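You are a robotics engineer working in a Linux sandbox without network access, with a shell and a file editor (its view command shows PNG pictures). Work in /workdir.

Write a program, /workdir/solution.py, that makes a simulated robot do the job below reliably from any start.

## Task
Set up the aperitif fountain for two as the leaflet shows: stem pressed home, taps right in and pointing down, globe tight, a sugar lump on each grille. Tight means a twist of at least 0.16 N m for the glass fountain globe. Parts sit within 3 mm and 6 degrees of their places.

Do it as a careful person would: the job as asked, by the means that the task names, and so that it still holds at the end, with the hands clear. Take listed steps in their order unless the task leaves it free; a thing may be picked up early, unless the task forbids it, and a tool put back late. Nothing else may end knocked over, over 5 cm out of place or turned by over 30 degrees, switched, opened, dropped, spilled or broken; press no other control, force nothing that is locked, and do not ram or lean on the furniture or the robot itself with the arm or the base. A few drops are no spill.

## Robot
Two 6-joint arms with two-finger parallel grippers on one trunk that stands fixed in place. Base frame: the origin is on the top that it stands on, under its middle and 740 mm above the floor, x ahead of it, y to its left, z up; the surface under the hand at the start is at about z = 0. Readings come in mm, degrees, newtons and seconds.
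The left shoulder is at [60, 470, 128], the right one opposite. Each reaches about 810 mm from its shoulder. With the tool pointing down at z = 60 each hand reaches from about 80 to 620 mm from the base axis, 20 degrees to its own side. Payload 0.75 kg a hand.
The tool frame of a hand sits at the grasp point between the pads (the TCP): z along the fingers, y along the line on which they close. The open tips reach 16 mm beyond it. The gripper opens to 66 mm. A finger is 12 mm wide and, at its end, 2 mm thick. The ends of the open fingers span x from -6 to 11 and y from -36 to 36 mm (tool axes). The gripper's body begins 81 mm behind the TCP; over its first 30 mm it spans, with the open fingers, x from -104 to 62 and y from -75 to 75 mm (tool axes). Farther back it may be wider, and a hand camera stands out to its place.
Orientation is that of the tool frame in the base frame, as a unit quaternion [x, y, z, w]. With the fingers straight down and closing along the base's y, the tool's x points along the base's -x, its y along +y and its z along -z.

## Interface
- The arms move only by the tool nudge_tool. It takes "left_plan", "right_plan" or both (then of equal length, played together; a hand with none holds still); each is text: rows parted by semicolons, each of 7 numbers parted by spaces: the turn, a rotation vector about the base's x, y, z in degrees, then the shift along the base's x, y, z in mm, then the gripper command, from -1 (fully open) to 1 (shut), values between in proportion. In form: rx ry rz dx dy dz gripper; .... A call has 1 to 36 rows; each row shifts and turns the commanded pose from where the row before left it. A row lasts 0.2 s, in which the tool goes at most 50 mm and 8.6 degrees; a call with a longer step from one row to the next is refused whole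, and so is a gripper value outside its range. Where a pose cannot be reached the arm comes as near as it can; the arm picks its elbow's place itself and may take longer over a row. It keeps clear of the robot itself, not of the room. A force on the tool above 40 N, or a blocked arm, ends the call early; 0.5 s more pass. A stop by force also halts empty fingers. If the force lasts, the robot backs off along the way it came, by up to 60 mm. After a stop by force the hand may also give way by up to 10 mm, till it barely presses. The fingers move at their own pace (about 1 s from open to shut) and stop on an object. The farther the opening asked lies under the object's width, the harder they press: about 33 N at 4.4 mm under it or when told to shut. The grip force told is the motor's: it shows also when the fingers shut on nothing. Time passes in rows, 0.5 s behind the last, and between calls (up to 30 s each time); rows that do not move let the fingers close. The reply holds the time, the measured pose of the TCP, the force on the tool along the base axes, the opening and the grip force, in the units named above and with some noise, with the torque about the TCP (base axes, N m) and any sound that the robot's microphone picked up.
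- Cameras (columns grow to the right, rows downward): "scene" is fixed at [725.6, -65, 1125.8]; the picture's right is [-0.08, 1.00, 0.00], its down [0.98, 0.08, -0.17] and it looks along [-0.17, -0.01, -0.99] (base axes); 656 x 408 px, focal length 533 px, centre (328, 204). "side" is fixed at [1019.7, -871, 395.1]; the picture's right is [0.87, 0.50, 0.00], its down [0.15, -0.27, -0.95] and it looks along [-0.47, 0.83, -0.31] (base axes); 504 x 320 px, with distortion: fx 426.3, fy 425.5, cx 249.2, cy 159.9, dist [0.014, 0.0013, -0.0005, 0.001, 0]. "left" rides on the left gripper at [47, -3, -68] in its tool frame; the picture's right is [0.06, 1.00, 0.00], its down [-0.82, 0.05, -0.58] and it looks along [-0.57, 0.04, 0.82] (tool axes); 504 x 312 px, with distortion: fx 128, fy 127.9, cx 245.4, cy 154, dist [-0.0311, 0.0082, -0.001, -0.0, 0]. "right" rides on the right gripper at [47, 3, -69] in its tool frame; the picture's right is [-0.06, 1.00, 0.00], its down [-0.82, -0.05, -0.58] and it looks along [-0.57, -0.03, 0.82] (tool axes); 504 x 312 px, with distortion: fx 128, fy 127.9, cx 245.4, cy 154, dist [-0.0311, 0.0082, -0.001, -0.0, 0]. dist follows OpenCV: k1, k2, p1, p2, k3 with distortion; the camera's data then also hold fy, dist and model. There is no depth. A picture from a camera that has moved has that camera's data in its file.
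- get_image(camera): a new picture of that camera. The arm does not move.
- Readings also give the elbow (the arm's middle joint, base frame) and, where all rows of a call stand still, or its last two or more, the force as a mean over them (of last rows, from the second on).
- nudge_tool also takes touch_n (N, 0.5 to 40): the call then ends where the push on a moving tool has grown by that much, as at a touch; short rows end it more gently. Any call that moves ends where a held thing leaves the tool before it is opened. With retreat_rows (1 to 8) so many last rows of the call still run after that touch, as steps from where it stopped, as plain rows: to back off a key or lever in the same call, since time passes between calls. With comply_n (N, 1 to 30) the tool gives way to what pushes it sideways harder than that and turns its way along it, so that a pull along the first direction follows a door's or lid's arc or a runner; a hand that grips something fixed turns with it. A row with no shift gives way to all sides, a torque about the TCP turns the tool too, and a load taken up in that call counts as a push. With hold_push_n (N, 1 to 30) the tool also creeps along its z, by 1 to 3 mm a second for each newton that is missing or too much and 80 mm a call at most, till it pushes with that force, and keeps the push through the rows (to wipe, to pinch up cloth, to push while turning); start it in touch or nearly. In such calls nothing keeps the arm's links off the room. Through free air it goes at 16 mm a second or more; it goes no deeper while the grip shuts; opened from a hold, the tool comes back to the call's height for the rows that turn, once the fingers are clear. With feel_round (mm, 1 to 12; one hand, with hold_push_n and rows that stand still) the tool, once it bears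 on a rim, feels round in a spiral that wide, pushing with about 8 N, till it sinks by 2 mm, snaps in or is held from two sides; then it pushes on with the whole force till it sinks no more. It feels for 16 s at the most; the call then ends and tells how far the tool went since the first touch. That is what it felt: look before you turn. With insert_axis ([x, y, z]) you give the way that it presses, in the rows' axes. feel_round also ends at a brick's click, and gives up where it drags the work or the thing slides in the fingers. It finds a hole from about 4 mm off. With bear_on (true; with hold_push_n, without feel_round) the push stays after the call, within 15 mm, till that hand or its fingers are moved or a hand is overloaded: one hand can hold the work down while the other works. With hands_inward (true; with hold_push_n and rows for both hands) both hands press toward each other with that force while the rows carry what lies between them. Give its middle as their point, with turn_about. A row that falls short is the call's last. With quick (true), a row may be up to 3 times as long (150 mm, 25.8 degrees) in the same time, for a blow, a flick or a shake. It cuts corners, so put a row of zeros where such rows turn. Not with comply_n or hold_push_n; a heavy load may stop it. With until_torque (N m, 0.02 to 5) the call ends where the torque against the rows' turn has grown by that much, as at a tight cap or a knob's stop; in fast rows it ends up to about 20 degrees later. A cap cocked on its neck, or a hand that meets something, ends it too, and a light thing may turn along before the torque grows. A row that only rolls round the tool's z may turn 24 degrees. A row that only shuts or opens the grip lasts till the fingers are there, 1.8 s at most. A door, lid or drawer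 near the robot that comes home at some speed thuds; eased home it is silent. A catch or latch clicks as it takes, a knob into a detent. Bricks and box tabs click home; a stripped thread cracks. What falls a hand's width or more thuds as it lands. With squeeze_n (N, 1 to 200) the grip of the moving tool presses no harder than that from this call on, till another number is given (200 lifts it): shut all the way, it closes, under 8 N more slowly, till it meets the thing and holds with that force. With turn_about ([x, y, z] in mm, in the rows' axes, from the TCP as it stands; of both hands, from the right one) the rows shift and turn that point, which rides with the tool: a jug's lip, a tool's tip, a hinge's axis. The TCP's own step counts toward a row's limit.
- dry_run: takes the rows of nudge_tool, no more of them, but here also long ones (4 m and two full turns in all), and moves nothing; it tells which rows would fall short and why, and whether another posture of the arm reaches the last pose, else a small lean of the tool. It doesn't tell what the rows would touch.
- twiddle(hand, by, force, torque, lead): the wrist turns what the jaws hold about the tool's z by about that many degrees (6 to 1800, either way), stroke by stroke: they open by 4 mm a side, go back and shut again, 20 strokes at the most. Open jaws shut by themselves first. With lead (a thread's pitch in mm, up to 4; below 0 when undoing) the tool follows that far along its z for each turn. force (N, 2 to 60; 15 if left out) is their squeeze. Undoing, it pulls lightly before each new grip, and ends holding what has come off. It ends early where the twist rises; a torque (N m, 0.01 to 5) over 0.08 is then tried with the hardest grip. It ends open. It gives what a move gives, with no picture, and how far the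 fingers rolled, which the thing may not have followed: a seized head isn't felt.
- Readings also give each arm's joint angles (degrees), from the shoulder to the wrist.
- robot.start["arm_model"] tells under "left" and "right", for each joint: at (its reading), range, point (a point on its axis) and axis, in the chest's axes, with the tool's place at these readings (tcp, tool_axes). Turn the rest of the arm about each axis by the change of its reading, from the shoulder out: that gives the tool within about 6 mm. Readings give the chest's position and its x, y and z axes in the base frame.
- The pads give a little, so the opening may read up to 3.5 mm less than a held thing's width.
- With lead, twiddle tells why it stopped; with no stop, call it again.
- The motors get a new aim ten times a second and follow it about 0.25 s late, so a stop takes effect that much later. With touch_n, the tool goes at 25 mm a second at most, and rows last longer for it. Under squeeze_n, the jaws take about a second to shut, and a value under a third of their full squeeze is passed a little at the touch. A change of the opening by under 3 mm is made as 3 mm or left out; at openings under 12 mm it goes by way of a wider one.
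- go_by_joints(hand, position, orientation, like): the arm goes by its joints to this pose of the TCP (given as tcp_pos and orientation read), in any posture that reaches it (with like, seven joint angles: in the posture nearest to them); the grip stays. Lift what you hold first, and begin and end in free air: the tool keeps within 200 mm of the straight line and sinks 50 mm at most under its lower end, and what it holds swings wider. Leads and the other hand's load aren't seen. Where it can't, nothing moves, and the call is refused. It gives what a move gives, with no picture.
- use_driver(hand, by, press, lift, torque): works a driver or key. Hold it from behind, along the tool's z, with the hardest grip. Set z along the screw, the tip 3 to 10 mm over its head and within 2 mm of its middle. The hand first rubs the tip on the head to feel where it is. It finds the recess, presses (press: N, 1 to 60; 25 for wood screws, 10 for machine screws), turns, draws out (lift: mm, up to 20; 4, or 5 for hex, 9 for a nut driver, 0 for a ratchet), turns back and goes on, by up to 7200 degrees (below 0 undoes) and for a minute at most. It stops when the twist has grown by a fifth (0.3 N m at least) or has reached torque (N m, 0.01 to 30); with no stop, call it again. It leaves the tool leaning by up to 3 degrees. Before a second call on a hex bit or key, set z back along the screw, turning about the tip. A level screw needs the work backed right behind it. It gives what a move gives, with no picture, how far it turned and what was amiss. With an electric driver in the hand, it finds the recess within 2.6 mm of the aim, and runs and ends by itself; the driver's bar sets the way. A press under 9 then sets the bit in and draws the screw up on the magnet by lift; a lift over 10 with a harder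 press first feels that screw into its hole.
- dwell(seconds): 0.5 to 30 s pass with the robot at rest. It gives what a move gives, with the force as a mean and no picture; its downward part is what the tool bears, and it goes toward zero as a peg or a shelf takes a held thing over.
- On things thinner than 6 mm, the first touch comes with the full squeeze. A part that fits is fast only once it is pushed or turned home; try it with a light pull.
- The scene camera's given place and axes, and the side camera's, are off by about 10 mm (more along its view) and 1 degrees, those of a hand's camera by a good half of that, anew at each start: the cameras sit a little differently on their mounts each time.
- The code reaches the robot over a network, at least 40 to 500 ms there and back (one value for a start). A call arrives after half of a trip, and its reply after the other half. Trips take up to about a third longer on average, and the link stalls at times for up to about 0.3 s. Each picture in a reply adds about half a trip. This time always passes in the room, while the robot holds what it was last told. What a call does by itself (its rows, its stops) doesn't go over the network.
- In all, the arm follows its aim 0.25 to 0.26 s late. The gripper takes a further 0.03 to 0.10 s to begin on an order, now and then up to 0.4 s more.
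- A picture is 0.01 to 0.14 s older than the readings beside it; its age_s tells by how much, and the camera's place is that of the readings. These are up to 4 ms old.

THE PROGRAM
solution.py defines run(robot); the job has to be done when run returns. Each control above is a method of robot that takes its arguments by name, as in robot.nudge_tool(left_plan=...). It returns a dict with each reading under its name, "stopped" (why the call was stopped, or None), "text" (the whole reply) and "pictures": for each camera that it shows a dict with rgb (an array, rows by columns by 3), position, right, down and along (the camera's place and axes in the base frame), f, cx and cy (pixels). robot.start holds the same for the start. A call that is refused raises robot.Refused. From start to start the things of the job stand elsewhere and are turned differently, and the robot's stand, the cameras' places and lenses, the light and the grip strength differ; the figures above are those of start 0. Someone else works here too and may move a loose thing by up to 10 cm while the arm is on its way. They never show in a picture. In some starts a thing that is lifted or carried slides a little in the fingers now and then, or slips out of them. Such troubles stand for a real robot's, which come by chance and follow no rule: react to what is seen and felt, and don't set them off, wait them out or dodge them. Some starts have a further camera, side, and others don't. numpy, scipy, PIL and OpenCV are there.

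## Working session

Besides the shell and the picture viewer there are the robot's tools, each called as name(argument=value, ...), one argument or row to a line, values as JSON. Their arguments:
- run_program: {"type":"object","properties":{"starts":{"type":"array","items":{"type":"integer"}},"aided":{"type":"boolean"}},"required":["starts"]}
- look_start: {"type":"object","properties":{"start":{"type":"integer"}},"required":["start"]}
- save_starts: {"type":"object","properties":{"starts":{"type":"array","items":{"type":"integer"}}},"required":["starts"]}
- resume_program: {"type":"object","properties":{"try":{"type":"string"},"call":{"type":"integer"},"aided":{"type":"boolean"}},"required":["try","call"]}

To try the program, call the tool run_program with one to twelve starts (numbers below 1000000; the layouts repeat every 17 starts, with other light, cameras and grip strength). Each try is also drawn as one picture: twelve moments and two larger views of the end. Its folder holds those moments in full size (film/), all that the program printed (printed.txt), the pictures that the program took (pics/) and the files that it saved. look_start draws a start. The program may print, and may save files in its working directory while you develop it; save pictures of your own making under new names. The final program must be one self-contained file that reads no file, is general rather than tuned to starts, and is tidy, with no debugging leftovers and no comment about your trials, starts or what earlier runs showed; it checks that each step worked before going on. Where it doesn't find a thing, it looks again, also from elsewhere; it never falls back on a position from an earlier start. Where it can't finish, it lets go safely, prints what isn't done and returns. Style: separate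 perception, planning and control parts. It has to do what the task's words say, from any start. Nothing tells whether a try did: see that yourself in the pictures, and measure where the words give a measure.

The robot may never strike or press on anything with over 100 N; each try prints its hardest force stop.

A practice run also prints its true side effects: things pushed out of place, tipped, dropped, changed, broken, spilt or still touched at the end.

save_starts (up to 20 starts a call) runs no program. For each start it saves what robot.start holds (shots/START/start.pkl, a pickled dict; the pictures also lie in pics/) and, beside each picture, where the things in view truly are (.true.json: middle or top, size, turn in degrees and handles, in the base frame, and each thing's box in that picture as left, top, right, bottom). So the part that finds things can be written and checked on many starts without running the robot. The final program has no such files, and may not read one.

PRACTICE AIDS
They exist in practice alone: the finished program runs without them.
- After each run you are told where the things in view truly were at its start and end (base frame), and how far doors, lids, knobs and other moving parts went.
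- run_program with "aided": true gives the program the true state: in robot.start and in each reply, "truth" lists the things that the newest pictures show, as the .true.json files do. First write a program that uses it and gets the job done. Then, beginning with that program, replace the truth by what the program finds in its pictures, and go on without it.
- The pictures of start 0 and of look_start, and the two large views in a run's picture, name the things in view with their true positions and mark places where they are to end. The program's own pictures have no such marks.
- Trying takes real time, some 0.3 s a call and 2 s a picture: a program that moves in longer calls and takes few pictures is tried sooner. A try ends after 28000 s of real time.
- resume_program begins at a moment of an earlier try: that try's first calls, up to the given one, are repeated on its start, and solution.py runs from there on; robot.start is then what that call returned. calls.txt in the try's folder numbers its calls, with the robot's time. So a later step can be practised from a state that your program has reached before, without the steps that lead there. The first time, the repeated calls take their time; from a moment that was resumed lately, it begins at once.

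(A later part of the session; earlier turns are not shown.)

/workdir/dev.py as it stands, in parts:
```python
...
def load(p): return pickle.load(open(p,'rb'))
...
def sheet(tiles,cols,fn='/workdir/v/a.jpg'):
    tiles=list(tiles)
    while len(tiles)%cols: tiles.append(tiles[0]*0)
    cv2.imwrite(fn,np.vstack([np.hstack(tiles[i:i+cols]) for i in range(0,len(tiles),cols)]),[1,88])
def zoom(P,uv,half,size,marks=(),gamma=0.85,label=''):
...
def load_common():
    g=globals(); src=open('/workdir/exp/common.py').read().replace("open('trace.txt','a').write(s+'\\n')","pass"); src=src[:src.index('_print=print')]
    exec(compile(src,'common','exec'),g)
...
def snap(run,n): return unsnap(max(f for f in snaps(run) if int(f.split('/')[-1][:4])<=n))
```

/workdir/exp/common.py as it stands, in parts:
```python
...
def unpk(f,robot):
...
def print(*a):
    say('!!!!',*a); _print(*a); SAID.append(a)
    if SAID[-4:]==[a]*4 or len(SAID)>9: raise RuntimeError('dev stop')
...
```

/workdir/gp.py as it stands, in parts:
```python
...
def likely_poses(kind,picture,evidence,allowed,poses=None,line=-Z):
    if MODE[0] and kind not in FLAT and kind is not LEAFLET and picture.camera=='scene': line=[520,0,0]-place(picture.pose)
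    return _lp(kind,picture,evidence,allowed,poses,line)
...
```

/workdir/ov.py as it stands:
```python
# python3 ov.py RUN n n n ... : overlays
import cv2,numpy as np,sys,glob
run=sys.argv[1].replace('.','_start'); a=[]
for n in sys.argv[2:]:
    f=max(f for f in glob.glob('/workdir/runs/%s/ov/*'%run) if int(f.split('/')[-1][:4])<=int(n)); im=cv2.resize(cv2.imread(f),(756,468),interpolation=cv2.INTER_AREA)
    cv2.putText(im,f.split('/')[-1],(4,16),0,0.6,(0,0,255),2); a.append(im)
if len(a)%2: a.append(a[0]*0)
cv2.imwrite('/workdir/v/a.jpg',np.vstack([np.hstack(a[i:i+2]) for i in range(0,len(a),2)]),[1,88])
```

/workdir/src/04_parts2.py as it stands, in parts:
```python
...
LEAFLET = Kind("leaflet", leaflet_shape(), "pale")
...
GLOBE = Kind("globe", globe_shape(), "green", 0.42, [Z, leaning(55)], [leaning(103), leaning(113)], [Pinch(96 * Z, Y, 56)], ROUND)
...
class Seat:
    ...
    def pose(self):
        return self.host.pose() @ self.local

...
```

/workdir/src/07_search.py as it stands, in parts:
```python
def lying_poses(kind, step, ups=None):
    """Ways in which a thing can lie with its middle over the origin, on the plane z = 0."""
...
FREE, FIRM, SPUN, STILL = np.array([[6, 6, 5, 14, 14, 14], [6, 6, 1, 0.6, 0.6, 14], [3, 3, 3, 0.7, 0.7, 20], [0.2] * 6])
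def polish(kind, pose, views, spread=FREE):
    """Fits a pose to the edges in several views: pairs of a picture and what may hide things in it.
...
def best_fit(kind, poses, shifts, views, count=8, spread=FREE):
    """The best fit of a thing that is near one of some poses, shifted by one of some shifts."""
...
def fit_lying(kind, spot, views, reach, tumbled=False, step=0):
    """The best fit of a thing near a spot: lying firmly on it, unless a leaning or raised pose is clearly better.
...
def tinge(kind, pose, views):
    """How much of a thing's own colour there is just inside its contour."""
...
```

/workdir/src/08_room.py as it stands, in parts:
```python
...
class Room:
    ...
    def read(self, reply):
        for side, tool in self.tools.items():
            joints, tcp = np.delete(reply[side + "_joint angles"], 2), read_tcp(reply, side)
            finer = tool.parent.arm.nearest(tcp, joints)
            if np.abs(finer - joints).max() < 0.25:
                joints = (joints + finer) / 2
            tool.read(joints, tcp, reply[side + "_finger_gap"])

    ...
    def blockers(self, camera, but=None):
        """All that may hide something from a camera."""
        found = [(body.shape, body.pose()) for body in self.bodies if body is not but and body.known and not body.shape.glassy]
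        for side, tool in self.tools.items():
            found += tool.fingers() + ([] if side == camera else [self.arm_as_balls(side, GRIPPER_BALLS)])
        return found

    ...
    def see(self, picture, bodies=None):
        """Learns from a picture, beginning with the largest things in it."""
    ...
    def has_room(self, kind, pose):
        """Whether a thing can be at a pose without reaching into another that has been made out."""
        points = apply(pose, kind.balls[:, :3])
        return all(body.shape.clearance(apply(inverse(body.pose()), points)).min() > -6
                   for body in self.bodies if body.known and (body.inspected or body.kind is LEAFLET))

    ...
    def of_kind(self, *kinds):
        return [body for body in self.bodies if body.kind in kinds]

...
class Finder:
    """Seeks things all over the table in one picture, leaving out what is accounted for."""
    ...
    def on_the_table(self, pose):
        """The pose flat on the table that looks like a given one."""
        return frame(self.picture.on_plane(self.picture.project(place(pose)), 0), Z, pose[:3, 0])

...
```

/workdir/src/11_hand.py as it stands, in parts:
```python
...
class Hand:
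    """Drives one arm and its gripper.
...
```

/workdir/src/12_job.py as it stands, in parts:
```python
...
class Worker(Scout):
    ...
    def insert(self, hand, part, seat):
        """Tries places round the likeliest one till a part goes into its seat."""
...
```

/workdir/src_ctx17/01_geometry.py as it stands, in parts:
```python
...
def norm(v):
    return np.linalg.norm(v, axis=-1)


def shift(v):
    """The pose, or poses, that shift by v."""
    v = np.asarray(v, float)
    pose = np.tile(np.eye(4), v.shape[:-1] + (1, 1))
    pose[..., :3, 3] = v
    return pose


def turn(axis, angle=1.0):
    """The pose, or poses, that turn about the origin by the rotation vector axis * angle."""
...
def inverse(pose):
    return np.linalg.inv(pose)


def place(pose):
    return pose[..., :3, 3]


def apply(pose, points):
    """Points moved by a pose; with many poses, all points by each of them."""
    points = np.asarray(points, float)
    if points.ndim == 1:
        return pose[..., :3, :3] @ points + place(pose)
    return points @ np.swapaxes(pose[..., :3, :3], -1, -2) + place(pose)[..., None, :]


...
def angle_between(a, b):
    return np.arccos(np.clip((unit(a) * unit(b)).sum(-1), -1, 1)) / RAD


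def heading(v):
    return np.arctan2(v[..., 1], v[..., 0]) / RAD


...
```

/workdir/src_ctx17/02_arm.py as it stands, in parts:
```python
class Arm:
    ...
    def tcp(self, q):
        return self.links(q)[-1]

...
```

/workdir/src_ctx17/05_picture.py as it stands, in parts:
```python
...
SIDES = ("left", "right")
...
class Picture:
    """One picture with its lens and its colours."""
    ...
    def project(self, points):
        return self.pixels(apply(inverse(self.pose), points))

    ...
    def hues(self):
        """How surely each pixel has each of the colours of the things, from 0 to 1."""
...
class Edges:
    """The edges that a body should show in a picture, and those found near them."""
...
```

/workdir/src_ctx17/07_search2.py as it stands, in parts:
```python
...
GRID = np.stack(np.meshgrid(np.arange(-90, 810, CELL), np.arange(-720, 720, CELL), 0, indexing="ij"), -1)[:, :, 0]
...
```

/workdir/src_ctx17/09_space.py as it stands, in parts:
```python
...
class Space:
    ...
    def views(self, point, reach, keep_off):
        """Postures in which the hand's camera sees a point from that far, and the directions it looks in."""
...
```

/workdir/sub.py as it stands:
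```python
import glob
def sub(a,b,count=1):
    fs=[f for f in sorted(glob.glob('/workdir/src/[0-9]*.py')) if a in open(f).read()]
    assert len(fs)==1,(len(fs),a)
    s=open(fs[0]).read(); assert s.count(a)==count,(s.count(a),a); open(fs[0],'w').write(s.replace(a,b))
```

```bash
cd /workdir && export OMP_NUM_THREADS=1; cat > lf.py <<'E'
# leaflet fit over recorded starts: caches (room, scene picture) after the survey's board fits
exec(open('/workdir/dev.py').read()); load_common()
from PIL import Image
LT={}
for f in glob.glob('/workdir/shots/*/pics/000_*.true.json'):
    s=int(f.split('/')[3])
    for t in json.load(open(f))['things']:
        if 'leaflet' in t['name'] and 'size' in t: LT[s%17]=t
def cases():
    for d in sorted(glob.glob('/workdir/runs/03[678]_start*')+glob.glob('/workdir/runs/044_start*')):
        s=int(d.split('start')[1])
        try: n,w=unpk(sorted(glob.glob(d+'/ck/*'))[0],None)
        except Exception as e: print(d,e); continue
        f=sorted(f for f in glob.glob(d+'/pics/0[01]*scene.png') if '/000_' not in f)[0]
        p=json.load(open(f[:-3]+'json')); p['rgb']=np.array(Image.open(f).convert('RGB'))
        yield s,w.room,Picture('scene',p)
def err(pose,s):
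    t=LT[s%17]; T=shift(np.array(t['centre'])*[1,1,0])@turn(Z,t['yaw']-90)@shift(96*X)
    return (inverse(T)@pose)[:2,3].round(), round(heading((inverse(T)@pose)[:2,0]),1), round(norm(apply(pose,[[-135,210,0],[-135,-210,0]])-apply(T,[[-135,210,0],[-135,-210,0]])).max())
if __name__=='__main__':
    print(sorted(LT))
    for s,room,P in cases():
        lf=room.of_kind(LEAFLET)
        print(s,s%17,err(lf[0].pose(),s) if lf else None, 'tilt %.0f'%angle_between(P.pose[:3,2],-Z))
E
python3 lf.py
```

```text
[0, 1, 2, 3, 4, 5, 6, 7, 8, 9, 10, 11, 12, 13, 14, 15, 16]
102 0 (array([-4.,  2.]), np.float64(0.9), 8) tilt 19
103 1 (array([-22.,   3.]), np.float64(0.2), 23) tilt 13
104 2 (array([-20.,   3.]), np.float64(-4.2), 37) tilt 13
105 3 (array([-3.,  4.]), np.float64(-0.4), 6) tilt 9
106 4 (array([ 5., 10.]), np.float64(5.0), 23) tilt 16
107 5 (array([-12.,   7.]), np.float64(0.8), 16) tilt 20
104 2 (array([-9.,  5.]), np.float64(-1.8), 18) tilt 13
108 6 (array([-22.,  -9.]), np.float64(0.3), 25) tilt 19
109 7 (array([-6.,  4.]), np.float64(-1.3), 13) tilt 7
110 8 (array([-19.,  10.]), np.float64(4.3), 35) tilt 6
111 9 (array([-12.,  15.]), np.float64(3.7), 26) tilt 6
112 10 (array([ 6., -5.]), np.float64(-0.2), 8) tilt 18
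113 11 (array([-9.,  8.]), np.float64(-0.8), 16) tilt 16
114 12 (array([7., 2.]), np.float64(-0.6), 10) tilt 0
115 13 (array([-7., -3.]), np.float64(0.7), 10) tilt 14
116 14 (array([-11.,  -2.]), np.float64(0.3), 12) tilt 21
117 15 (array([-12.,   3.]), np.float64(0.3), 13) tilt 21
118 16 (array([ 2., -5.]), np.float64(0.4), 7) tilt 15
108 6 (array([-25.,  -7.]), np.float64(0.1), 26) tilt 19
111 9 (array([-6., 12.]), np.float64(0.5), 13) tilt 6
113 11 (array([-19.,  15.]), np.float64(2.5), 30) tilt 16
114 12 (array([16.,  2.]), np.float64(-0.9), 19) tilt 0
116 14 (array([-11.,  -2.]), np.float64(0.3), 12) tilt 21
118 16 (array([ 2., -5.]), np.float64(0.3), 7) tilt 15
119 0 (array([-6., -2.]), np.float64(0.8), 10) tilt 18
120 1 (array([-2.,  4.]), np.float64(-0.0), 4) tilt 15
121 2 (array([-16.,   2.]), np.float64(0.9), 19) tilt 20
122 3 (array([8., 1.]), np.float64(-0.2), 8) tilt 17
123 4 (array([-2., -2.]), np.float64(-0.2), 3) tilt 16
124 5 (array([-9.,  3.]), np.float64(2.1), 17) tilt 18
137 1 (array([-13.,   0.]), np.float64(1.1), 17) tilt 23
138 2 (array([ 5., -3.]), np.float64(1.2), 11) tilt 21
139 3 (array([-12.,   7.]), np.float64(-0.4), 16) tilt 11
140 4 (array([-12.,  -4.]), np.float64(3.0), 25) tilt 9
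141 5 (array([-0.,  1.]), np.float64(0.6), 2) tilt 15
142 6 (array([  2., -13.]), np.float64(0.8), 15) tilt 14
143 7 (array([-25.,   2.]), np.float64(9.7), 63) tilt 17
144 8 (array([-12.,   1.]), np.float64(0.2), 12) tilt 19
145 9 (array([-26.,  11.]), np.float64(7.3), 52) tilt 3
146 10 (array([9., 3.]), np.float64(0.1), 9) tilt 4
147 11 (array([-12.,   4.]), np.float64(0.6), 15) tilt 16
148 12 (array([-12.,  -0.]), np.float64(0.1), 12) tilt 18
```

```bash
cd /workdir && export OMP_NUM_THREADS=1; cat > lf2.py <<'E'
src=open('/workdir/lf.py').read(); exec(src[:src.index("if __name__")])
def new(self,k):
    between_the_arms = (GRID[..., 0] < 330) & (np.abs(GRID[..., 1]) < 330)
    facing = [pose for pose in lying_poses(LEAFLET, 2) if pose[0, 0] > 0.8]
    evidence = self.evidence(self.picture.hues["pale"], 0)
    found = likely_poses(LEAFLET, self.picture, evidence, between_the_arms, facing, [200, 0, 130] - place(self.picture.pose))
    p0=found[0][1]
    steps=np.arange(-39,40,3)
    f=best_fit(LEAFLET,p0@turn(Z,np.arange(-16,16.1,1)),np.array(list(itertools.product(steps,steps,[0]))),self.views,1,FIRM)
    g=polish(LEAFLET,f[0],self.views)
    return p0,f,g
tiles=[]
for s,room,P in cases():
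    if s not in eval(sys.argv[1]): continue
    lf=room.of_kind(LEAFLET)[0]; old=lf.pose(); room.bodies.remove(lf); room.clutter=[]
    for k in SIDES: room.tools[k].read(Hand.PARKED,room.tools[k].parent.arm.tcp(Hand.PARKED),66)
    F=Finder(room,P); t=time.time(); p0,f,g=new(F,0)
    fm=lambda p:'%s %5.1f %3d'%err(F.on_the_table(p),s)
    print(s,'| old',fm(old),'| p0',fm(p0),'| new',fm(f[0]),'%.2f'%f[1],'| free',fm(g[0]),'%.2f'%g[1],'%.1fs'%(time.time()-t),flush=True)
    e=Edges(P,LEAFLET.shape,f[0],F.views[0][1])
    tiles.append(zoom(P,P.project(apply(f[0],LEAFLET.shape.middle)),150,450,[(e.pixels,(0,0,255))],label=s))
sheet(tiles[:12],4)
E
python3 lf2.py "range(200)"
```

```text
102 | old [-4.  2.]   0.9   8 | p0 [-12.  14.]   1.0  19 | new [ 6. -2.]   0.2   7 0.83 | free [ 6. -2.]   0.2   7 0.94 1.1s
103 | old [-22.   3.]   0.2  23 | p0 [-26.  14.]   0.0  30 | new [-10.   2.]  -0.1  11 0.87 | free [-10.   2.]   0.4  12 0.96 0.9s
104 | old [-20.   3.]  -4.2  37 | p0 [-29.   4.]  -4.0  46 | new [-7.  7.]   0.3  10 0.89 | free [-6.  7.]   0.3   9 0.80 1.0s
105 | old [-3.  4.]  -0.4   6 | p0 [-12.  16.]   1.0  21 | new [5. 1.]  -0.5   7 0.91 | free [5. 0.]  -0.3   6 0.93 0.8s
106 | old [ 5. 10.]   5.0  23 | p0 [ 4. 24.]   4.0  25 | new [ 1. -3.]  -0.2   3 0.67 | free [ 1. -2.]  -0.2   2 0.64 1.1s
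107 | old [-12.   7.]   0.8  16 | p0 [-24.   3.]   1.0  28 | new [-4.  8.]  -0.1   9 0.88 | free [-3.  8.]   0.0   8 0.82 1.1s
104 | old [-9.  5.]  -1.8  18 | p0 [-26.   8.]  -2.0  35 | new [-4.  7.]   0.5   8 0.88 | free [-3.  7.]   0.4   7 0.79 1.0s
108 | old [-22.  -9.]   0.3  25 | p0 [-35. -23.]  -1.0  44 | new [-8.  0.]  -0.8  11 0.80 | free [-6. -0.]  -0.7   8 0.83 1.1s
109 | old [-6.  4.]  -1.3  13 | p0 [-20. -13.]  -4.0  34 | new [-2.  5.]   0.8   6 0.83 | free [-2.  6.]   0.7   6 0.86 0.9s
110 | old [-19.  10.]   4.3  35 | p0 [-21.  14.]   4.0  36 | new [-8.  6.]   1.1  13 0.67 | free [-2.  4.]  -0.5   6 0.75 1.0s
111 | old [-12.  15.]   3.7  26 | p0 [-22.  12.]   2.0  30 | new [-11.  10.]   0.1  15 0.59 | free [ 0. 10.]   0.2  10 0.83 1.0s
112 | old [ 6. -5.]  -0.2   8 | p0 [-16.  -9.]   2.0  27 | new [ 4. -4.]  -0.3   7 0.84 | free [ 6. -4.]  -0.3   8 0.85 0.9s
113 | old [-9.  8.]  -0.8  16 | p0 [-23.   8.]   1.0  28 | new [1. 8.]  -0.7  10 0.85 | free [2. 8.]  -0.6  10 0.82 1.0s
114 | old [7. 2.]  -0.6  10 | p0 [3. 6.]  -1.0  11 | new [15.  1.]  -0.8  18 0.91 | free [15.  1.]  -0.8  18 0.96 0.7s
115 | old [-7. -3.]   0.7  10 | p0 [-22. -17.]  -1.0  30 | new [ 1. -3.]   0.6   5 0.89 | free [ 3. -3.]   0.6   7 0.86 1.1s
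116 | old [-11.  -2.]   0.3  12 | p0 [-22.  -5.]   2.0  30 | new [-7. -0.]   2.5  17 0.67 | free [-0. -2.]   0.4   4 0.86 1.1s
117 | old [-12.   3.]   0.3  13 | p0 [-21.   8.]   0.0  23 | new [-3.  3.]  -0.1   5 0.89 | free [-2.  3.]  -0.1   4 0.85 1.0s
118 | old [ 2. -5.]   0.4   7 | p0 [-17.  -4.]   2.0  25 | new [ 2. -5.]   0.3   7 0.75 | free [ 3. -5.]   0.4   7 0.87 1.0s
108 | old [-25.  -7.]   0.1  26 | p0 [-38. -20.]  -1.0  45 | new [-11.   2.]  -1.0  15 0.81 | free [-9.  1.]  -0.9  13 0.83 1.1s
111 | old [-6. 12.]   0.5  13 | p0 [-19.  12.]   2.0  27 | new [-10.  11.]   0.1  15 0.62 | free [ 2. 11.]   0.2  11 0.82 1.0s
113 | old [-19.  15.]   2.5  30 | p0 [-23.   8.]   1.0  28 | new [1. 8.]  -0.8  10 0.86 | free [2. 8.]  -0.6  10 0.82 1.0s
114 | old [16.  2.]  -0.9  19 | p0 [9. 3.]  -3.0  23 | new [16.  2.]  -0.9  19 0.91 | free [16.  2.]  -0.9  19 0.96 0.8s
116 | old [-11.  -2.]   0.3  12 | p0 [-22.  -2.]   2.0  30 | new [-2. -2.]   0.2   4 0.84 | free [-0. -2.]   0.4   4 0.86 1.0s
118 | old [ 2. -5.]   0.3   7 | p0 [-17.  -4.]   2.0  25 | new [ 2. -6.]   0.3   7 0.75 | free [ 3. -5.]   0.4   7 0.87 1.0s
119 | old [-6. -2.]   0.8  10 | p0 [-19.  -5.]   1.0  24 | new [ 3. -1.]   0.3   5 0.75 | free [ 4. -2.]   0.3   5 0.84 1.0s
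120 | old [-2.  4.]  -0.0   4 | p0 [-23.  13.]  -2.0  35 | new [-4.  4.]   0.1   6 0.83 | free [-2.  3.]   0.1   4 0.85 1.0s
121 | old [-16.   2.]   0.9  19 | p0 [-20.  -1.]   0.0  20 | new [-4.  4.]   0.5   7 0.83 | free [-4.  3.]   0.4   6 0.91 0.9s
122 | old [8. 1.]  -0.2   8 | p0 [-15.  16.]  -1.0  26 | new [6. 1.]   0.3   7 0.89 | free [8. 1.]  -0.1   9 0.86 1.1s
123 | old [-2. -2.]  -0.2   3 | p0 [-20.  -4.]   2.0  29 | new [-3. -2.]  -0.3   5 0.90 | free [-2. -2.]  -0.2   3 0.79 1.1s
124 | old [-9.  3.]   2.1  17 | p0 [-21.   0.]   1.0  25 | new [-5.  2.]  -0.3   7 0.87 | free [-3.  2.]  -0.1   4 0.87 1.0s
137 | old [-13.   0.]   1.1  17 | p0 [-22.   2.]   0.0  22 | new [-3. -6.]   0.8  10 0.86 | free [-3. -5.]   0.6   8 0.89 0.9s
138 | old [ 5. -3.]   1.2  11 | p0 [-13.  -6.]   2.0  23 | new [ 3. -3.]   1.0   9 0.87 | free [ 5. -3.]   1.2  11 0.85 1.1s
139 | old [-12.   7.]  -0.4  16 | p0 [-18.  13.]  -1.0  26 | new [-2.  5.]  -0.4   7 0.80 | free [-2.  6.]  -0.4   8 0.94 0.8s
140 | old [-12.  -4.]   3.0  25 | p0 [-20. -16.]   0.0  26 | new [-6. -7.]   0.5  11 0.91 | free [-5. -7.]   0.4  10 0.89 0.8s
141 | old [-0.  1.]   0.6   2 | p0 [-21.  -2.]   3.0  34 | new [-3.  1.]   1.3   8 0.70 | free [0. 1.]   0.5   2 0.86 1.0s
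142 | old [  2. -13.]   0.8  15 | p0 [-14. -12.]   3.0  32 | new [  0. -12.]   0.7  14 0.89 | free [  2. -13.]   0.8  15 0.80 0.9s
143 | old [-25.   2.]   9.7  63 | p0 [-31.  -9.]   2.0  40 | new [-4. -3.]  -0.3   6 0.81 | free [-2. -3.]  -0.2   4 0.80 1.1s
144 | old [-12.   1.]   0.2  12 | p0 [-23.  -5.]  -0.0  24 | new [-4.  3.]  -0.7   8 0.84 | free [-2.  3.]  -0.7   6 0.85 1.1s
145 | old [-26.  11.]   7.3  52 | p0 [-24.   9.]   2.0  32 | new [-10.  10.]  -0.1  14 0.75 | free [1. 9.]   0.1   9 0.73 1.1s
146 | old [9. 3.]   0.1   9 | p0 [-6. -1.]  -2.0  14 | new [8. 3.]   0.3   9 0.81 | free [9. 3.]   0.2  10 0.72 0.9s
147 | old [-12.   4.]   0.6  15 | p0 [-20.   8.]   1.0  25 | new [-0.  3.]   0.1   3 0.72 | free [-1.  3.]   0.6   3 0.90 0.9s
148 | old [-12.  -0.]   0.1  12 | p0 [-15.   1.]  -1.0  19 | new [-1. -1.]  -0.5   2 0.83 | free [-1. -1.]  -0.3   2 0.95 0.9s
```

```bash
cd /workdir && python3 - <<'E'
import sys; sys.path.insert(0,'/workdir')
from sub import sub
sub('''        return self.on_the_table(polish(LEAFLET, found[0][1], self.views)[0]) if found else None
''','''        if not found:
            return None
        pose = best_fit(LEAFLET, found[0][1] @ turn(Z, np.arange(-16, 17)), shifts_within(39, 3), self.views, 1, FIRM)[0]
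        return self.on_the_table(polish(LEAFLET, pose, self.views)[0])
''')
sub('''        steps = np.arange(-108, 109, 4)
        blockers''','''        blockers''')
sub('''best_fit(body.kind, poses, np.array(list(itertools.product(steps, steps, [0]))), [(self.picture, blockers)], 3)''','''best_fit(body.kind, poses, shifts_within(108, 4), [(self.picture, blockers)], 3)''')
sub('''        shifts = np.arange(-reach, reach + 1, 3)
        return best_fit(kind, poses, np.array(list(itertools.product(shifts, shifts, heights))), views, count, spread)''',
'''        return best_fit(kind, poses, shifts_within(reach, 3, heights), views, count, spread)''')
sub('''def best_fit(kind, poses, shifts, views, count=8, spread=FREE):''','''def shifts_within(reach, step, heights=(0,)):
    """Level grids of shifts."""
    steps = np.arange(-reach, reach + 1, step)
    return np.array(list(itertools.product(steps, steps, heights)))


def best_fit(kind, poses, shifts, views, count=8, spread=FREE):''')
E
sed -n 786,800p runs/044_start143/trace.txt | cut -c1-200; grep -n "^64[3-8] " runs/044_start143/calls.txt;  grep -n -B9 -A3 '!!!! Tr' runs/044_start140/trace.txt | cut -c1-200 | head -60
```

```text
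  measured 645 [426.0, 94.0, 234.0] -127.00 0 est [425.12  92.12 234.31] 107.11 0.29
inside 645 [-0.49  0.18  5.56 -0.08 -0.29 -0.13]
!!!! Trouble: the right hand cannot reach that far.
== checkpoint 645 recover
    travel 648 l q [ -0. -20. 100.  -0.  90.   0.] miss 
    jaws 650 (63.0,) gap 62.80 grip 0.00
    glide 651 r miss [ 0.4  1.4  0.1  0.3  0.2 -0.2] push 0.00 F [ 4.3  4.6 -0.1] T [-0.04 -0.02 -0.11] gap 62.80 sur [-0.34 -1.45  0.56 -0.16  0.34 -0.33]
  look 652 left board:0.77 board:0.71 plinth:0.70 grille:0.75 stem:0.45 globe:0.80 tap:0.56 glass:0.41 glass:0.49 (1.2s)
  look 653 right board:0.45 plinth:0.72 grille:0.51 grille:0.55 stem:0.40 globe:0.64 tap:0.42 tap:0.52 lump:0.54 key:0.56 key:0.31 (1.0s)
CONFIRM 653 globe False [-0.   0.2  5.3 -0.1 -0.  -0.2] [426.0, 94.0, 234.0] -127.00 0 plinth [427.0, 95.0, 19.0] 107.00
    travel 654 r q [ -0. -20. 100.   0.  90.  -0.] miss 
  look 655 scene board:0.72 board:0.82 plinth:0.57 grille:0.64 grille:0.56 stem:0.41 globe:0.58 tap:0.37 tap:0.35 (1.7s)
== checkpoint 655 next
    travel 656 l q [ 65.  14.  71. -45.  77.  74.] miss [-1.  -0.2 -1.  -0.1  0.2  0.2]
    travel 657 r q [38. 23. 81. 69. 48. 31.] miss 
643:643 1553.4 s nudge_tool
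644:644 1553.7 s get_image
645:645 1554.5 s get_image
646:646 1556.0 s nudge_tool
647:647 1557.2 s nudge_tool
648:648 1561.9 s nudge_tool
813-  look 698 left  (1.0s)
814-    slow fit_lying 7s
815-  fit 698 globe False None [272.0, -266.0, 46.0] -100.00 113 est [397.47 614.89  46.92] 2.83 106.47
816-    travel 699 l q [-61. -10. 120.  22.  70.  82.] miss 
817-  look 700 left  (0.9s)
818-    travel 701 l q [-25.  33.  76. -17. 115. 124.] miss 
819-  look 702 left  (0.9s)
820-    slow fit_lying 7s
821-  fit 702 globe False None [272.0, -266.0, 46.0] -100.00 113 est [283.68 663.71  46.58] 120.34 55.21
822:!!!! Trouble: a globe is nowhere to be seen.
823-== checkpoint 702 recover
824-    travel 706 l q [ -0. -20. 100.  -0.  90.  -0.] miss 
825-  look 707 scene board:0.70 board:0.80 plinth:0.60 grille:0.49 grille:0.58 stem:0.61 tap:0.68 tap:0.67 (1.1s)
--
832-    slow fit_lying 6s
833-  fit 712 globe False None [272.0, -266.0, 46.0] -100.00 113 est [ 268.96 -264.87   46.36] -175.98 112.62
834-    travel 713 r q [  63.  -19.  130.  -16.   61. -107.] miss 
835-  look 714 right board:0.66 plinth:0.47 (0.8s)
836-    travel 715 r q [  29.   17.   93.   20.   98. -121.] miss 
837-  look 716 right board:0.77 plinth:0.44 (0.9s)
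838-    slow fit_lying 6s
839-  fit 716 globe True 0.57 [272.0, -266.0, 46.0] -100.00 113 est [ 267.95 -265.54   46.79] 170.94 113.63
840-choose globe right cost 0.17 width 56 tilt 80.16 xup 0.99
841:!!!! Trouble: the right hand finds no way.
842-== checkpoint 716 recover
843-    travel 719 r q [ -1. -20. 100.   0.  90.  -0.] miss 
844-  look 720 scene board:0.73 board:0.80 plinth:0.60 grille:0.50 grille:0.59 stem:0.62 globe:0.50 tap:0.68 tap:0.67 (1.0s)
--
858-    travel 730 r q [ -0. -20.  99.  -0.  90.   0.] miss 
859-  look 731 scene board:0.73 board:0.80 plinth:0.59 grille:0.49 grille:0.59 stem:0.64 tap:0.70 tap:0.64 (0.8s)
860-    travel 732 r q [ 40.   7. 101.   7.  89.  12.] miss 
861-  look 733 right board:0.67 board:0.35 plinth:0.53 grille:0.45 stem:0.23 glass:0.37 glass:0.39 (0.9s)
862-    travel 734 r q [  -9.  -18.  146.   56.   70. -124.] miss 
863-  look 735 right board:0.64 board:0.50 plinth:0.40 (1.2s)
864-    slow fit_lying 6s
865-  fit 735 globe True 0.55 [272.0, -266.0, 46.0] -100.00 113 est [ 268.55 -265.91   47.85] 178.69 112.50
866-choose globe right cost 0.34 width 56 tilt 70.15 xup 0.94
867:!!!! Trouble: the right hand finds no way.
868-== checkpoint 735 recover
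869-    travel 738 r q [  0. -20. 100.  -0.  90.   0.] miss 
870-  look 739 scene board:0.76 board:0.80 plinth:0.60 grille:0.49 grille:0.59 stem:0.65 globe:0.49 tap:0.66 tap:0.64 (0.9s)
```

```bash
cd /workdir && grep -E "fit [0-9]+ globe|choose globe|survey globe|!!!!|lifted [0-9]+ globe" runs/044_start140/trace.txt | cut -c1-160; export OMP_NUM_THREADS=1; grep -n "look.*scene" runs/044_start140/trace.txt | tail -12 | cut -c1-60
```

```text
survey globe True [272.0, -266.0, 46.0] -100.00 113 est [ 271.16 -270.23   46.64] -179.46 113.30
  fit 648 globe False None [272.0, -266.0, 46.0] -100.00 113 est [ 269.92 -266.41   48.61] -176.54 114.28
  fit 652 globe False None [272.0, -266.0, 46.0] -100.00 113 est [ 258.71 -289.97   57.  ] -122.08 105.52
  fit 658 globe False None [272.0, -266.0, 46.0] -100.00 113 est [ 259.7  -260.87   45.53] -145.56 54.90
  fit 662 globe False None [272.0, -266.0, 46.0] -100.00 113 est [ 270.05 -253.86   55.2 ] 75.80 53.08
  fit 669 globe False None [272.0, -266.0, 46.0] -100.00 113 est [720.53 355.16  43.26] 165.74 56.50
  fit 673 globe False None [272.0, -266.0, 46.0] -100.00 113 est [720.7  367.1   43.43] 165.52 53.17
  fit 680 globe False None [272.0, -266.0, 46.0] -100.00 113 est [ 710.33 -181.55   45.17] -75.74 54.88
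  fit 688 globe False None [272.0, -266.0, 46.0] -100.00 113 est [702.01 126.35  45.16] -60.37 55.22
  fit 698 globe False None [272.0, -266.0, 46.0] -100.00 113 est [397.47 614.89  46.92] 2.83 106.47
  fit 702 globe False None [272.0, -266.0, 46.0] -100.00 113 est [283.68 663.71  46.58] 120.34 55.21
!!!! Trouble: a globe is nowhere to be seen.
  fit 712 globe False None [272.0, -266.0, 46.0] -100.00 113 est [ 268.96 -264.87   46.36] -175.98 112.62
  fit 716 globe True 0.57 [272.0, -266.0, 46.0] -100.00 113 est [ 267.95 -265.54   46.79] 170.94 113.63
choose globe right cost 0.17 width 56 tilt 80.16 xup 0.99
!!!! Trouble: the right hand finds no way.
  fit 724 globe False None [272.0, -266.0, 46.0] -100.00 113 est [ 268.84 -265.37   46.86] 171.04 113.54
  fit 728 globe False None [272.0, -266.0, 46.0] -100.00 113 est [ 271.85 -259.31   44.15] 162.02 55.42
  fit 735 globe True 0.55 [272.0, -266.0, 46.0] -100.00 113 est [ 268.55 -265.91   47.85] 178.69 112.50
choose globe right cost 0.34 width 56 tilt 70.15 xup 0.94
!!!! Trouble: the right hand finds no way.
  fit 743 globe False None [272.0, -266.0, 46.0] -100.00 113 est [ 269.2  -265.75   47.62] 179.16 112.64
  fit 747 globe True 0.63 [272.0, -266.0, 46.0] -100.00 113 est [ 267.63 -266.85   48.02] 171.01 113.19
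choose globe right cost 0.16 width 56 tilt 80.14 xup 0.99
lifted 758 globe [  1.9   1.6   0.8 -13.   21.9  -0.3] 0.55 [277.0, -262.0, 77.0] -91.00 89 est [ 273.78 -262.09   77.82] 91.10 88.27
!!!! The fountain is set up.
758:  look 654 scene board:0.43 board:0.78 plinth:0.49 grill
825:  look 707 scene board:0.70 board:0.80 plinth:0.60 grill
827:  look 708 scene board:0.70 board:0.80 plinth:0.59 grill
844:  look 720 scene board:0.73 board:0.80 plinth:0.60 grill
859:  look 731 scene board:0.73 board:0.80 plinth:0.59 grill
870:  look 739 scene board:0.76 board:0.80 plinth:0.60 grill
```

```bash
cd /workdir && export OMP_NUM_THREADS=1; sed -n 738,752p runs/044_start140/trace.txt | cut -c1-200;  python3 ov.py 044.140 646 648 722 724; grep -n -A14 "def snapshot\|def unsnap\|^def fit\|'fit'" exp/common.py | head -70
```

```text
    travel 641 r q [ 35.  30.  62.  37.  83. 155.] miss 
  look 642 right board:0.35 board:0.62 plinth:0.66 grille:0.47 stem:0.40 globe:0.23 tap:0.62 lump:0.76 key:0.49 (2.0s)
    travel 643 r q [ 30.  30.  70.  54.  81. 144.] miss 
  look 644 right board:0.39 plinth:0.61 grille:0.25 stem:0.34 globe:0.32 tap:0.52 glass:0.01 glass:0.27 lump:0.78 key:0.57 (1.3s)
CONFIRM 644 key True [-0.1  0.6  0.   0.4 -0.1  1.6] [424.0, -43.0, 176.0] 49.00 2 plinth [471.0, 10.0, 19.0] 49.00
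REVIEW 644 stem[-0.1 -0.   0.2  0.3 -0.2  0.9] glass[ 0.2 -0.8  0.5 -0.  -0.1  0.6] glass[ 0.8 -0.4  1.6 -0.7 -0.1 -0.1] grille[ 0.2 -0.7  0.1  0.3  0.9  2.4] grille[ 0.6  0.6  0.5  0.8 -0.3 -0.2] lum
== checkpoint 644 next
    travel 645 r q [ 25. -21. 130.  21.  63. 111.] miss 
  look 646 right board:0.59 (0.9s)
    travel 647 r q [ 63.  30.  81. -18. 113. 125.] miss 
  look 648 right board:0.51 (1.3s)
    slow fit_lying 7s
  fit 648 globe False None [272.0, -266.0, 46.0] -100.00 113 est [ 269.92 -266.41   48.61] -176.54 114.28
    travel 649 r q [ 19. -15. 123.  21.  75.  77.] miss 
  look 650 right board:0.72 plinth:0.54 (1.1s)
59:def snapshot(w,P):
60-    import zlib
61-    os.makedirs('st',exist_ok=True); f=io.BytesIO(); Q=copy.copy(P); Q.rgb=P.rgb.astype(np.uint8)
62-    Pk(f).dump((w.room,Q,w.robot.truth)); open('st/%04d_%s.z'%(w.robot.n,P.camera),'wb').write(zlib.compress(f.getvalue(),1))
63:def unsnap(fn):
64-    import zlib
65-    room,P,truth=unpk(io.BytesIO(zlib.decompress(open(fn,'rb').read())),None); P.matches={}; P.rgb=P.rgb.astype(np.float32)
66-    return room,P,truth
67-def look(w,camera,bodies=None):
68-    t=time.time(); P=w.photograph(camera); snapshot(w,P); w.room.see(P,bodies)
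69-    say('  look',w.robot.n,camera,' '.join('%s:%.2f'%(b.kind.name.split()[-1],b.match) for b in w.room.bodies if b.match is not None and b.known),'(%.1fs)'%(time.time()-t))
70-    overlay(w.room,P,w.robot.n); return P
71-Scout.look=look
72-def traced(cls,name,fn):
73-    f=getattr(cls,name)
74-    def g(*a,**k):
75-        r=f(*a,**k)
76-        try: fn(r,*a,**k)
77-        except Exception as e: say('LOGERR',name,repr(e))
--
109:traced(Scout,'fit',lambda r,w,part,views,**k:say('  fit',w.robot.n,nm(part.kind),r,part.match,*true_of(w,part)))
110-traced(Job,'choose',lambda r,w,seats:say('choose',nm(r[0].kind),r[2].side,'cost',r[2].cost,'width',r[2].width,*(['tilt',float(angle_between((r[2].goal@r[2].grip)[:3,2],-Z)),'xup',float((r[2].goal@r[2].grip)[2,0])] if r[2].side else [])))
111-before(Worker,'drag',lambda w,tr:say('drag',tr.side,tr.cost,difference(tr.goal,w.plinth.pose())[[0,1,5]]))
112-traced(Worker,'drag',lambda r,w,tr:say('dragged',difference(tr.goal,w.plinth.pose())[[0,1,5]],*true_of(w,w.plinth)))
113-traced(Worker,'lift',lambda r,w,part,tr:say('lifted',w.robot.n,nm(part.kind),difference(inverse(part.local),tr.grip).round(1),part.match,*true_of(w,part)))
114-traced(Worker,'measure',lambda r,w,hand,part,*a:say('  measured',w.robot.n,*true_of(w,part)))
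115-traced(Hand,'press',lambda r,h,*a,**k:say('  pressed',h.robot.n,'left',r,'push',float(norm(h.push)),h.heard))
116-traced(Worker,'insert',lambda r,w,hand,part,seat:say('inside',w.robot.n,rel(part,seat)))
117-traced(Worker,'press_home',lambda r,w,hand,part,seat:say('home',w.robot.n,rel(part,seat),seat.snapped))
118-traced(Worker,'put_down',lambda r,w,hand,part,*a:say('put down',w.robot.n,*true_of(w,part)))
119-traced(Job,'confirm',lambda r,w,seat,*a:say('CONFIRM',w.robot.n,nm(seat.kind),seat.done,*([rel(seat.part,seat).round(1),*true_of(w,seat.part)[:3],'plinth',*true_of(w,w.plinth)[:2]] if seat.part else [])))
120-traced(Worker,'stroke',lambda r,w,hand,seat,*a:say('stroke',w.robot.n,r[0],'gap',hand.tool.gap,'h',float(seat.height(w.room.of_kind(GLOBE)[0])),*true_of(w,w.room.of_kind(GLOBE)[0])[:2],*true_of(w,w.plinth)[:2]))
121-_refit=Worker.refit_held
122-def refit_held(w,hand,part,pictures):
123-    a=part.local; _refit(w,hand,part,pictures)
```

View /workdir/v/a.jpg

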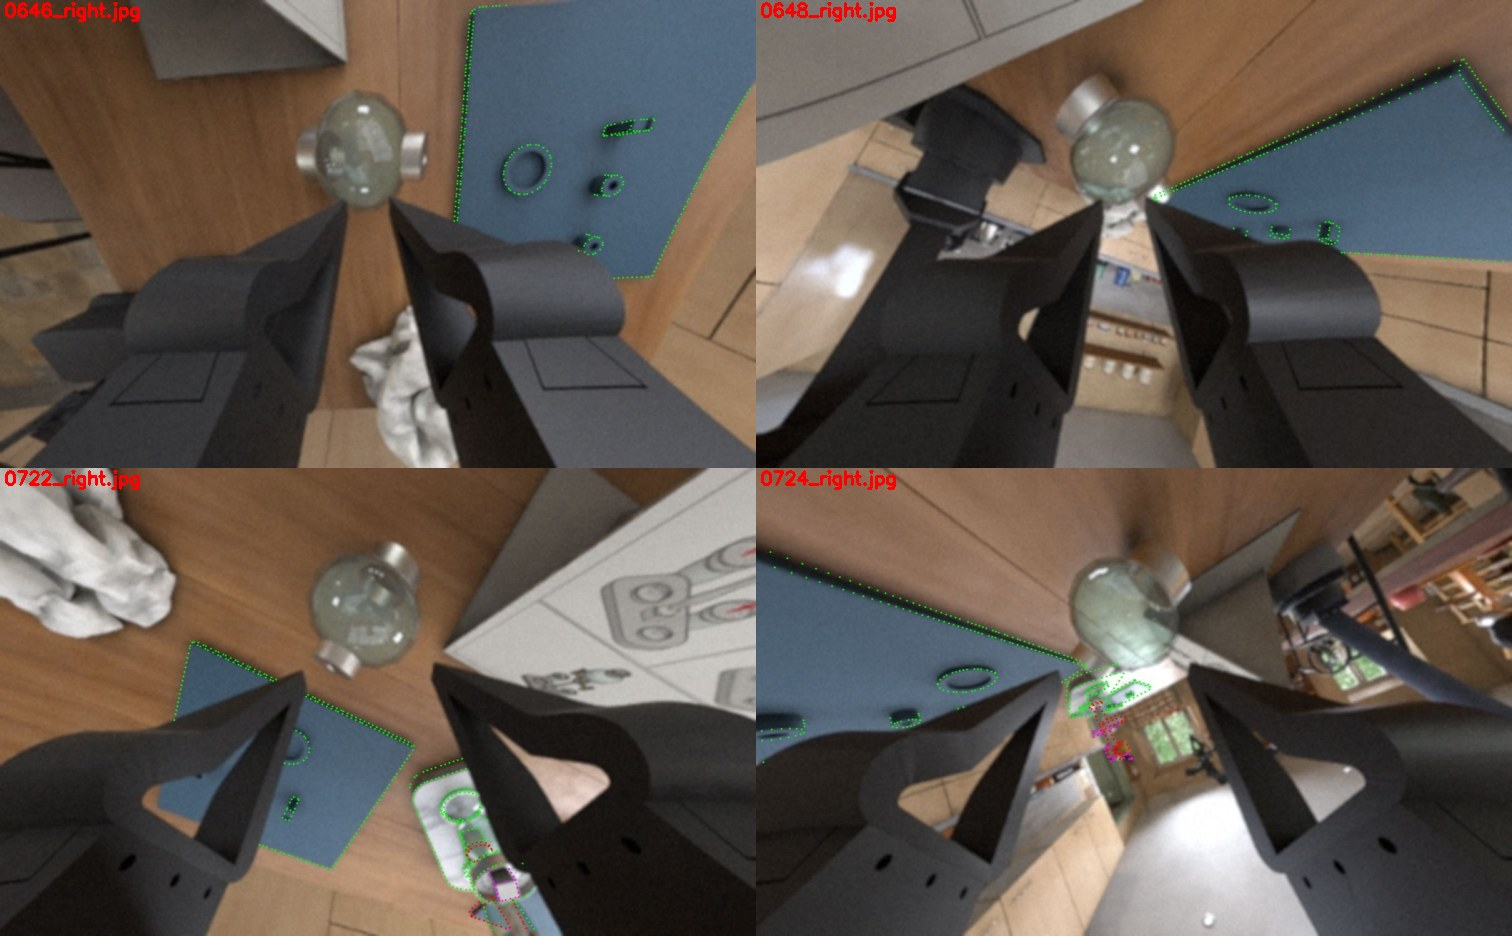

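```bash
cd /workdir && export OMP_NUM_THREADS=1; sed -n 1,75p src/05_picture.py; cat > t4.py <<'E'
exec(open('/workdir/dev.py').read()); load_common()
tiles=[]
for a,b in ((646,648),(710,712),(714,716),(722,724),(741,743)):
    views=[]
    for n in (a,b):
        room,P,truth=snap('044_start140',n); room.see(P); g=room.of_kind(GLOBE)[0]
        views.append((P,[x for x in room.blockers('right') if x[0] is not g.shape]))
    pose,match,merit=fit_lying(GLOBE,np.array([270,-266,0.]),views,12,True,0)
    print(a,'match %.2f tinge %.2f'%(match,tinge(GLOBE,pose,views)),[round(tinge(GLOBE,pose,[v]),2) for v in views],room.has_room(GLOBE,pose),apply(pose,GLOBE.shape.middle))
    for P,bl in views:
        e=Edges(P,GLOBE.shape,pose,bl); Q=copy.copy(P); Q.rgb=np.dstack([P.hues['green']*255]*3)
        c=P.project(apply(pose,GLOBE.shape.middle))
        tiles+=[zoom(P,c,60,300,[(e.pixels,(0,0,255))],label=a),zoom(Q,c,60,300)]
sheet(tiles[:16],4)
E
python3 t4.py
```

```text
# ======================================================================================
# Perception
# ======================================================================================

SIDES = ("left", "right")
OTHER = dict(zip(SIDES, SIDES[::-1]))


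def read_tcp(reply, side):
    pose = shift(reply[side + "_tcp_pos"])
    pose[:3, :3] = Rotation.from_quat(reply[side + "_orientation"]).as_matrix()
    return pose


def camera_pose(data):
    return frame(data["position"], data["along"], data["right"])


def sample(image, pixels):
    """An image's values at pixels of any shape."""
    flat = pixels.reshape(-1, 2).astype(np.float32)
    grid = np.resize(flat, (len(flat) // 512 + 1, 512, 2))
    values = cv2.remap(image, grid, None, cv2.INTER_LINEAR, borderMode=cv2.BORDER_REPLICATE)
    return values.reshape(-1, *image.shape[2:])[:len(flat)].reshape(pixels.shape[:-1] + image.shape[2:])


def blurred(image, size):
    return cv2.GaussianBlur(image.astype(np.float32), (0, 0), size)


def ramp(values, zero, one):
    return np.clip((values - zero) / (one - zero), 0, 1)


def disc(radius):
    return cv2.getStructuringElement(cv2.MORPH_ELLIPSE, (2 * int(radius) + 1,) * 2)


class Layer:
    """An image of three channels in which edges are sought."""

    ORIENTATIONS = 8

    def __init__(self, image):
        self.image, self._responses = image, {}

    def edges_across(self, pixels, normals, shades, reach, count=4):
        """The strongest edges across each pixel: their offsets along its normal, and their strengths.

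        Where shade is 1 only edges count that get darker along the normal, where -1 brighter.
        """
        steps = np.arange(-reach - 1, reach + 1.01, 0.5)
        sideways = np.stack([-normals[:, 1], normals[:, 0]], 1)
        line = pixels[:, None] + steps[:, None] * normals[:, None]
        before, middle, after = (sample(self.image, line + s * sideways[:, None]) for s in (-1, 0, 1))
        profile = (before + middle + after) / 3
        change = profile[:, 2:] - profile[:, :-2]
        slope = np.where(change.sum(2) * shades[:, None] > 0, 0, norm(change))
        askew = norm(after - before)[:, 1:-1] / 2
        left, peak, right = slope[:, :-2], slope[:, 1:-1], slope[:, 2:]
        strength = np.where((peak >= left) & (peak > right), peak - 1.2 * askew[:, 1:-1], 0)
        offsets = steps[2:-2] + 0.25 * (right - left) / np.maximum(2 * peak - left - right, 1e-3)
        best = np.argsort(-strength, 1)[:, :count]
        return np.take_along_axis(offsets, best, 1), np.maximum(np.take_along_axis(strength, best, 1), 0)

    def response(self, spread):
        """For each orientation and pixel, how sure it is that such an edge lies within spread of it."""
        if spread not in self._responses:
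            if spread == 0:
                dx, dy = (cv2.Sobel(self.image, cv2.CV_32F, *order, scale=0.125) for order in ((1, 0), (0, 1)))
                xx, xy, yy = (cv2.transform(product, np.ones((1, 3))) for product in (dx * dx, 2 * dx * dy, dy * dy))
                spokes = turn(Z, np.arange(self.ORIENTATIONS) * 180 / self.ORIENTATIONS)[:, :2, 0].astype(np.float32)
                slopes = np.sqrt(np.abs([xx * c * c + xy * c * s + yy * s * s for c, s in spokes]))
                clear = np.maximum(slopes - 1.5 * np.roll(slopes, self.ORIENTATIONS // 2, 0) - 1.5, 0)
                maps = clear / (clear + 6)
646 match 0.41 tinge 0.78 [np.float32(0.79), np.float32(0.77)] True [ 268.78 -268.11   47.11]
710 match 0.37 tinge 0.82 [np.float32(0.81), np.float32(0.83)] True [ 267.73 -264.14   45.83]
714 match 0.50 tinge 0.80 [np.float32(0.82), np.float32(0.79)] True [ 268.12 -265.52   47.05]
722 match 0.41 tinge 0.81 [np.float32(0.82), np.float32(0.81)] True [ 268.45 -265.49   47.7 ]
741 match 0.40 tinge 0.83 [np.float32(0.82), np.float32(0.84)] True [ 268.73 -265.58   47.43]
```

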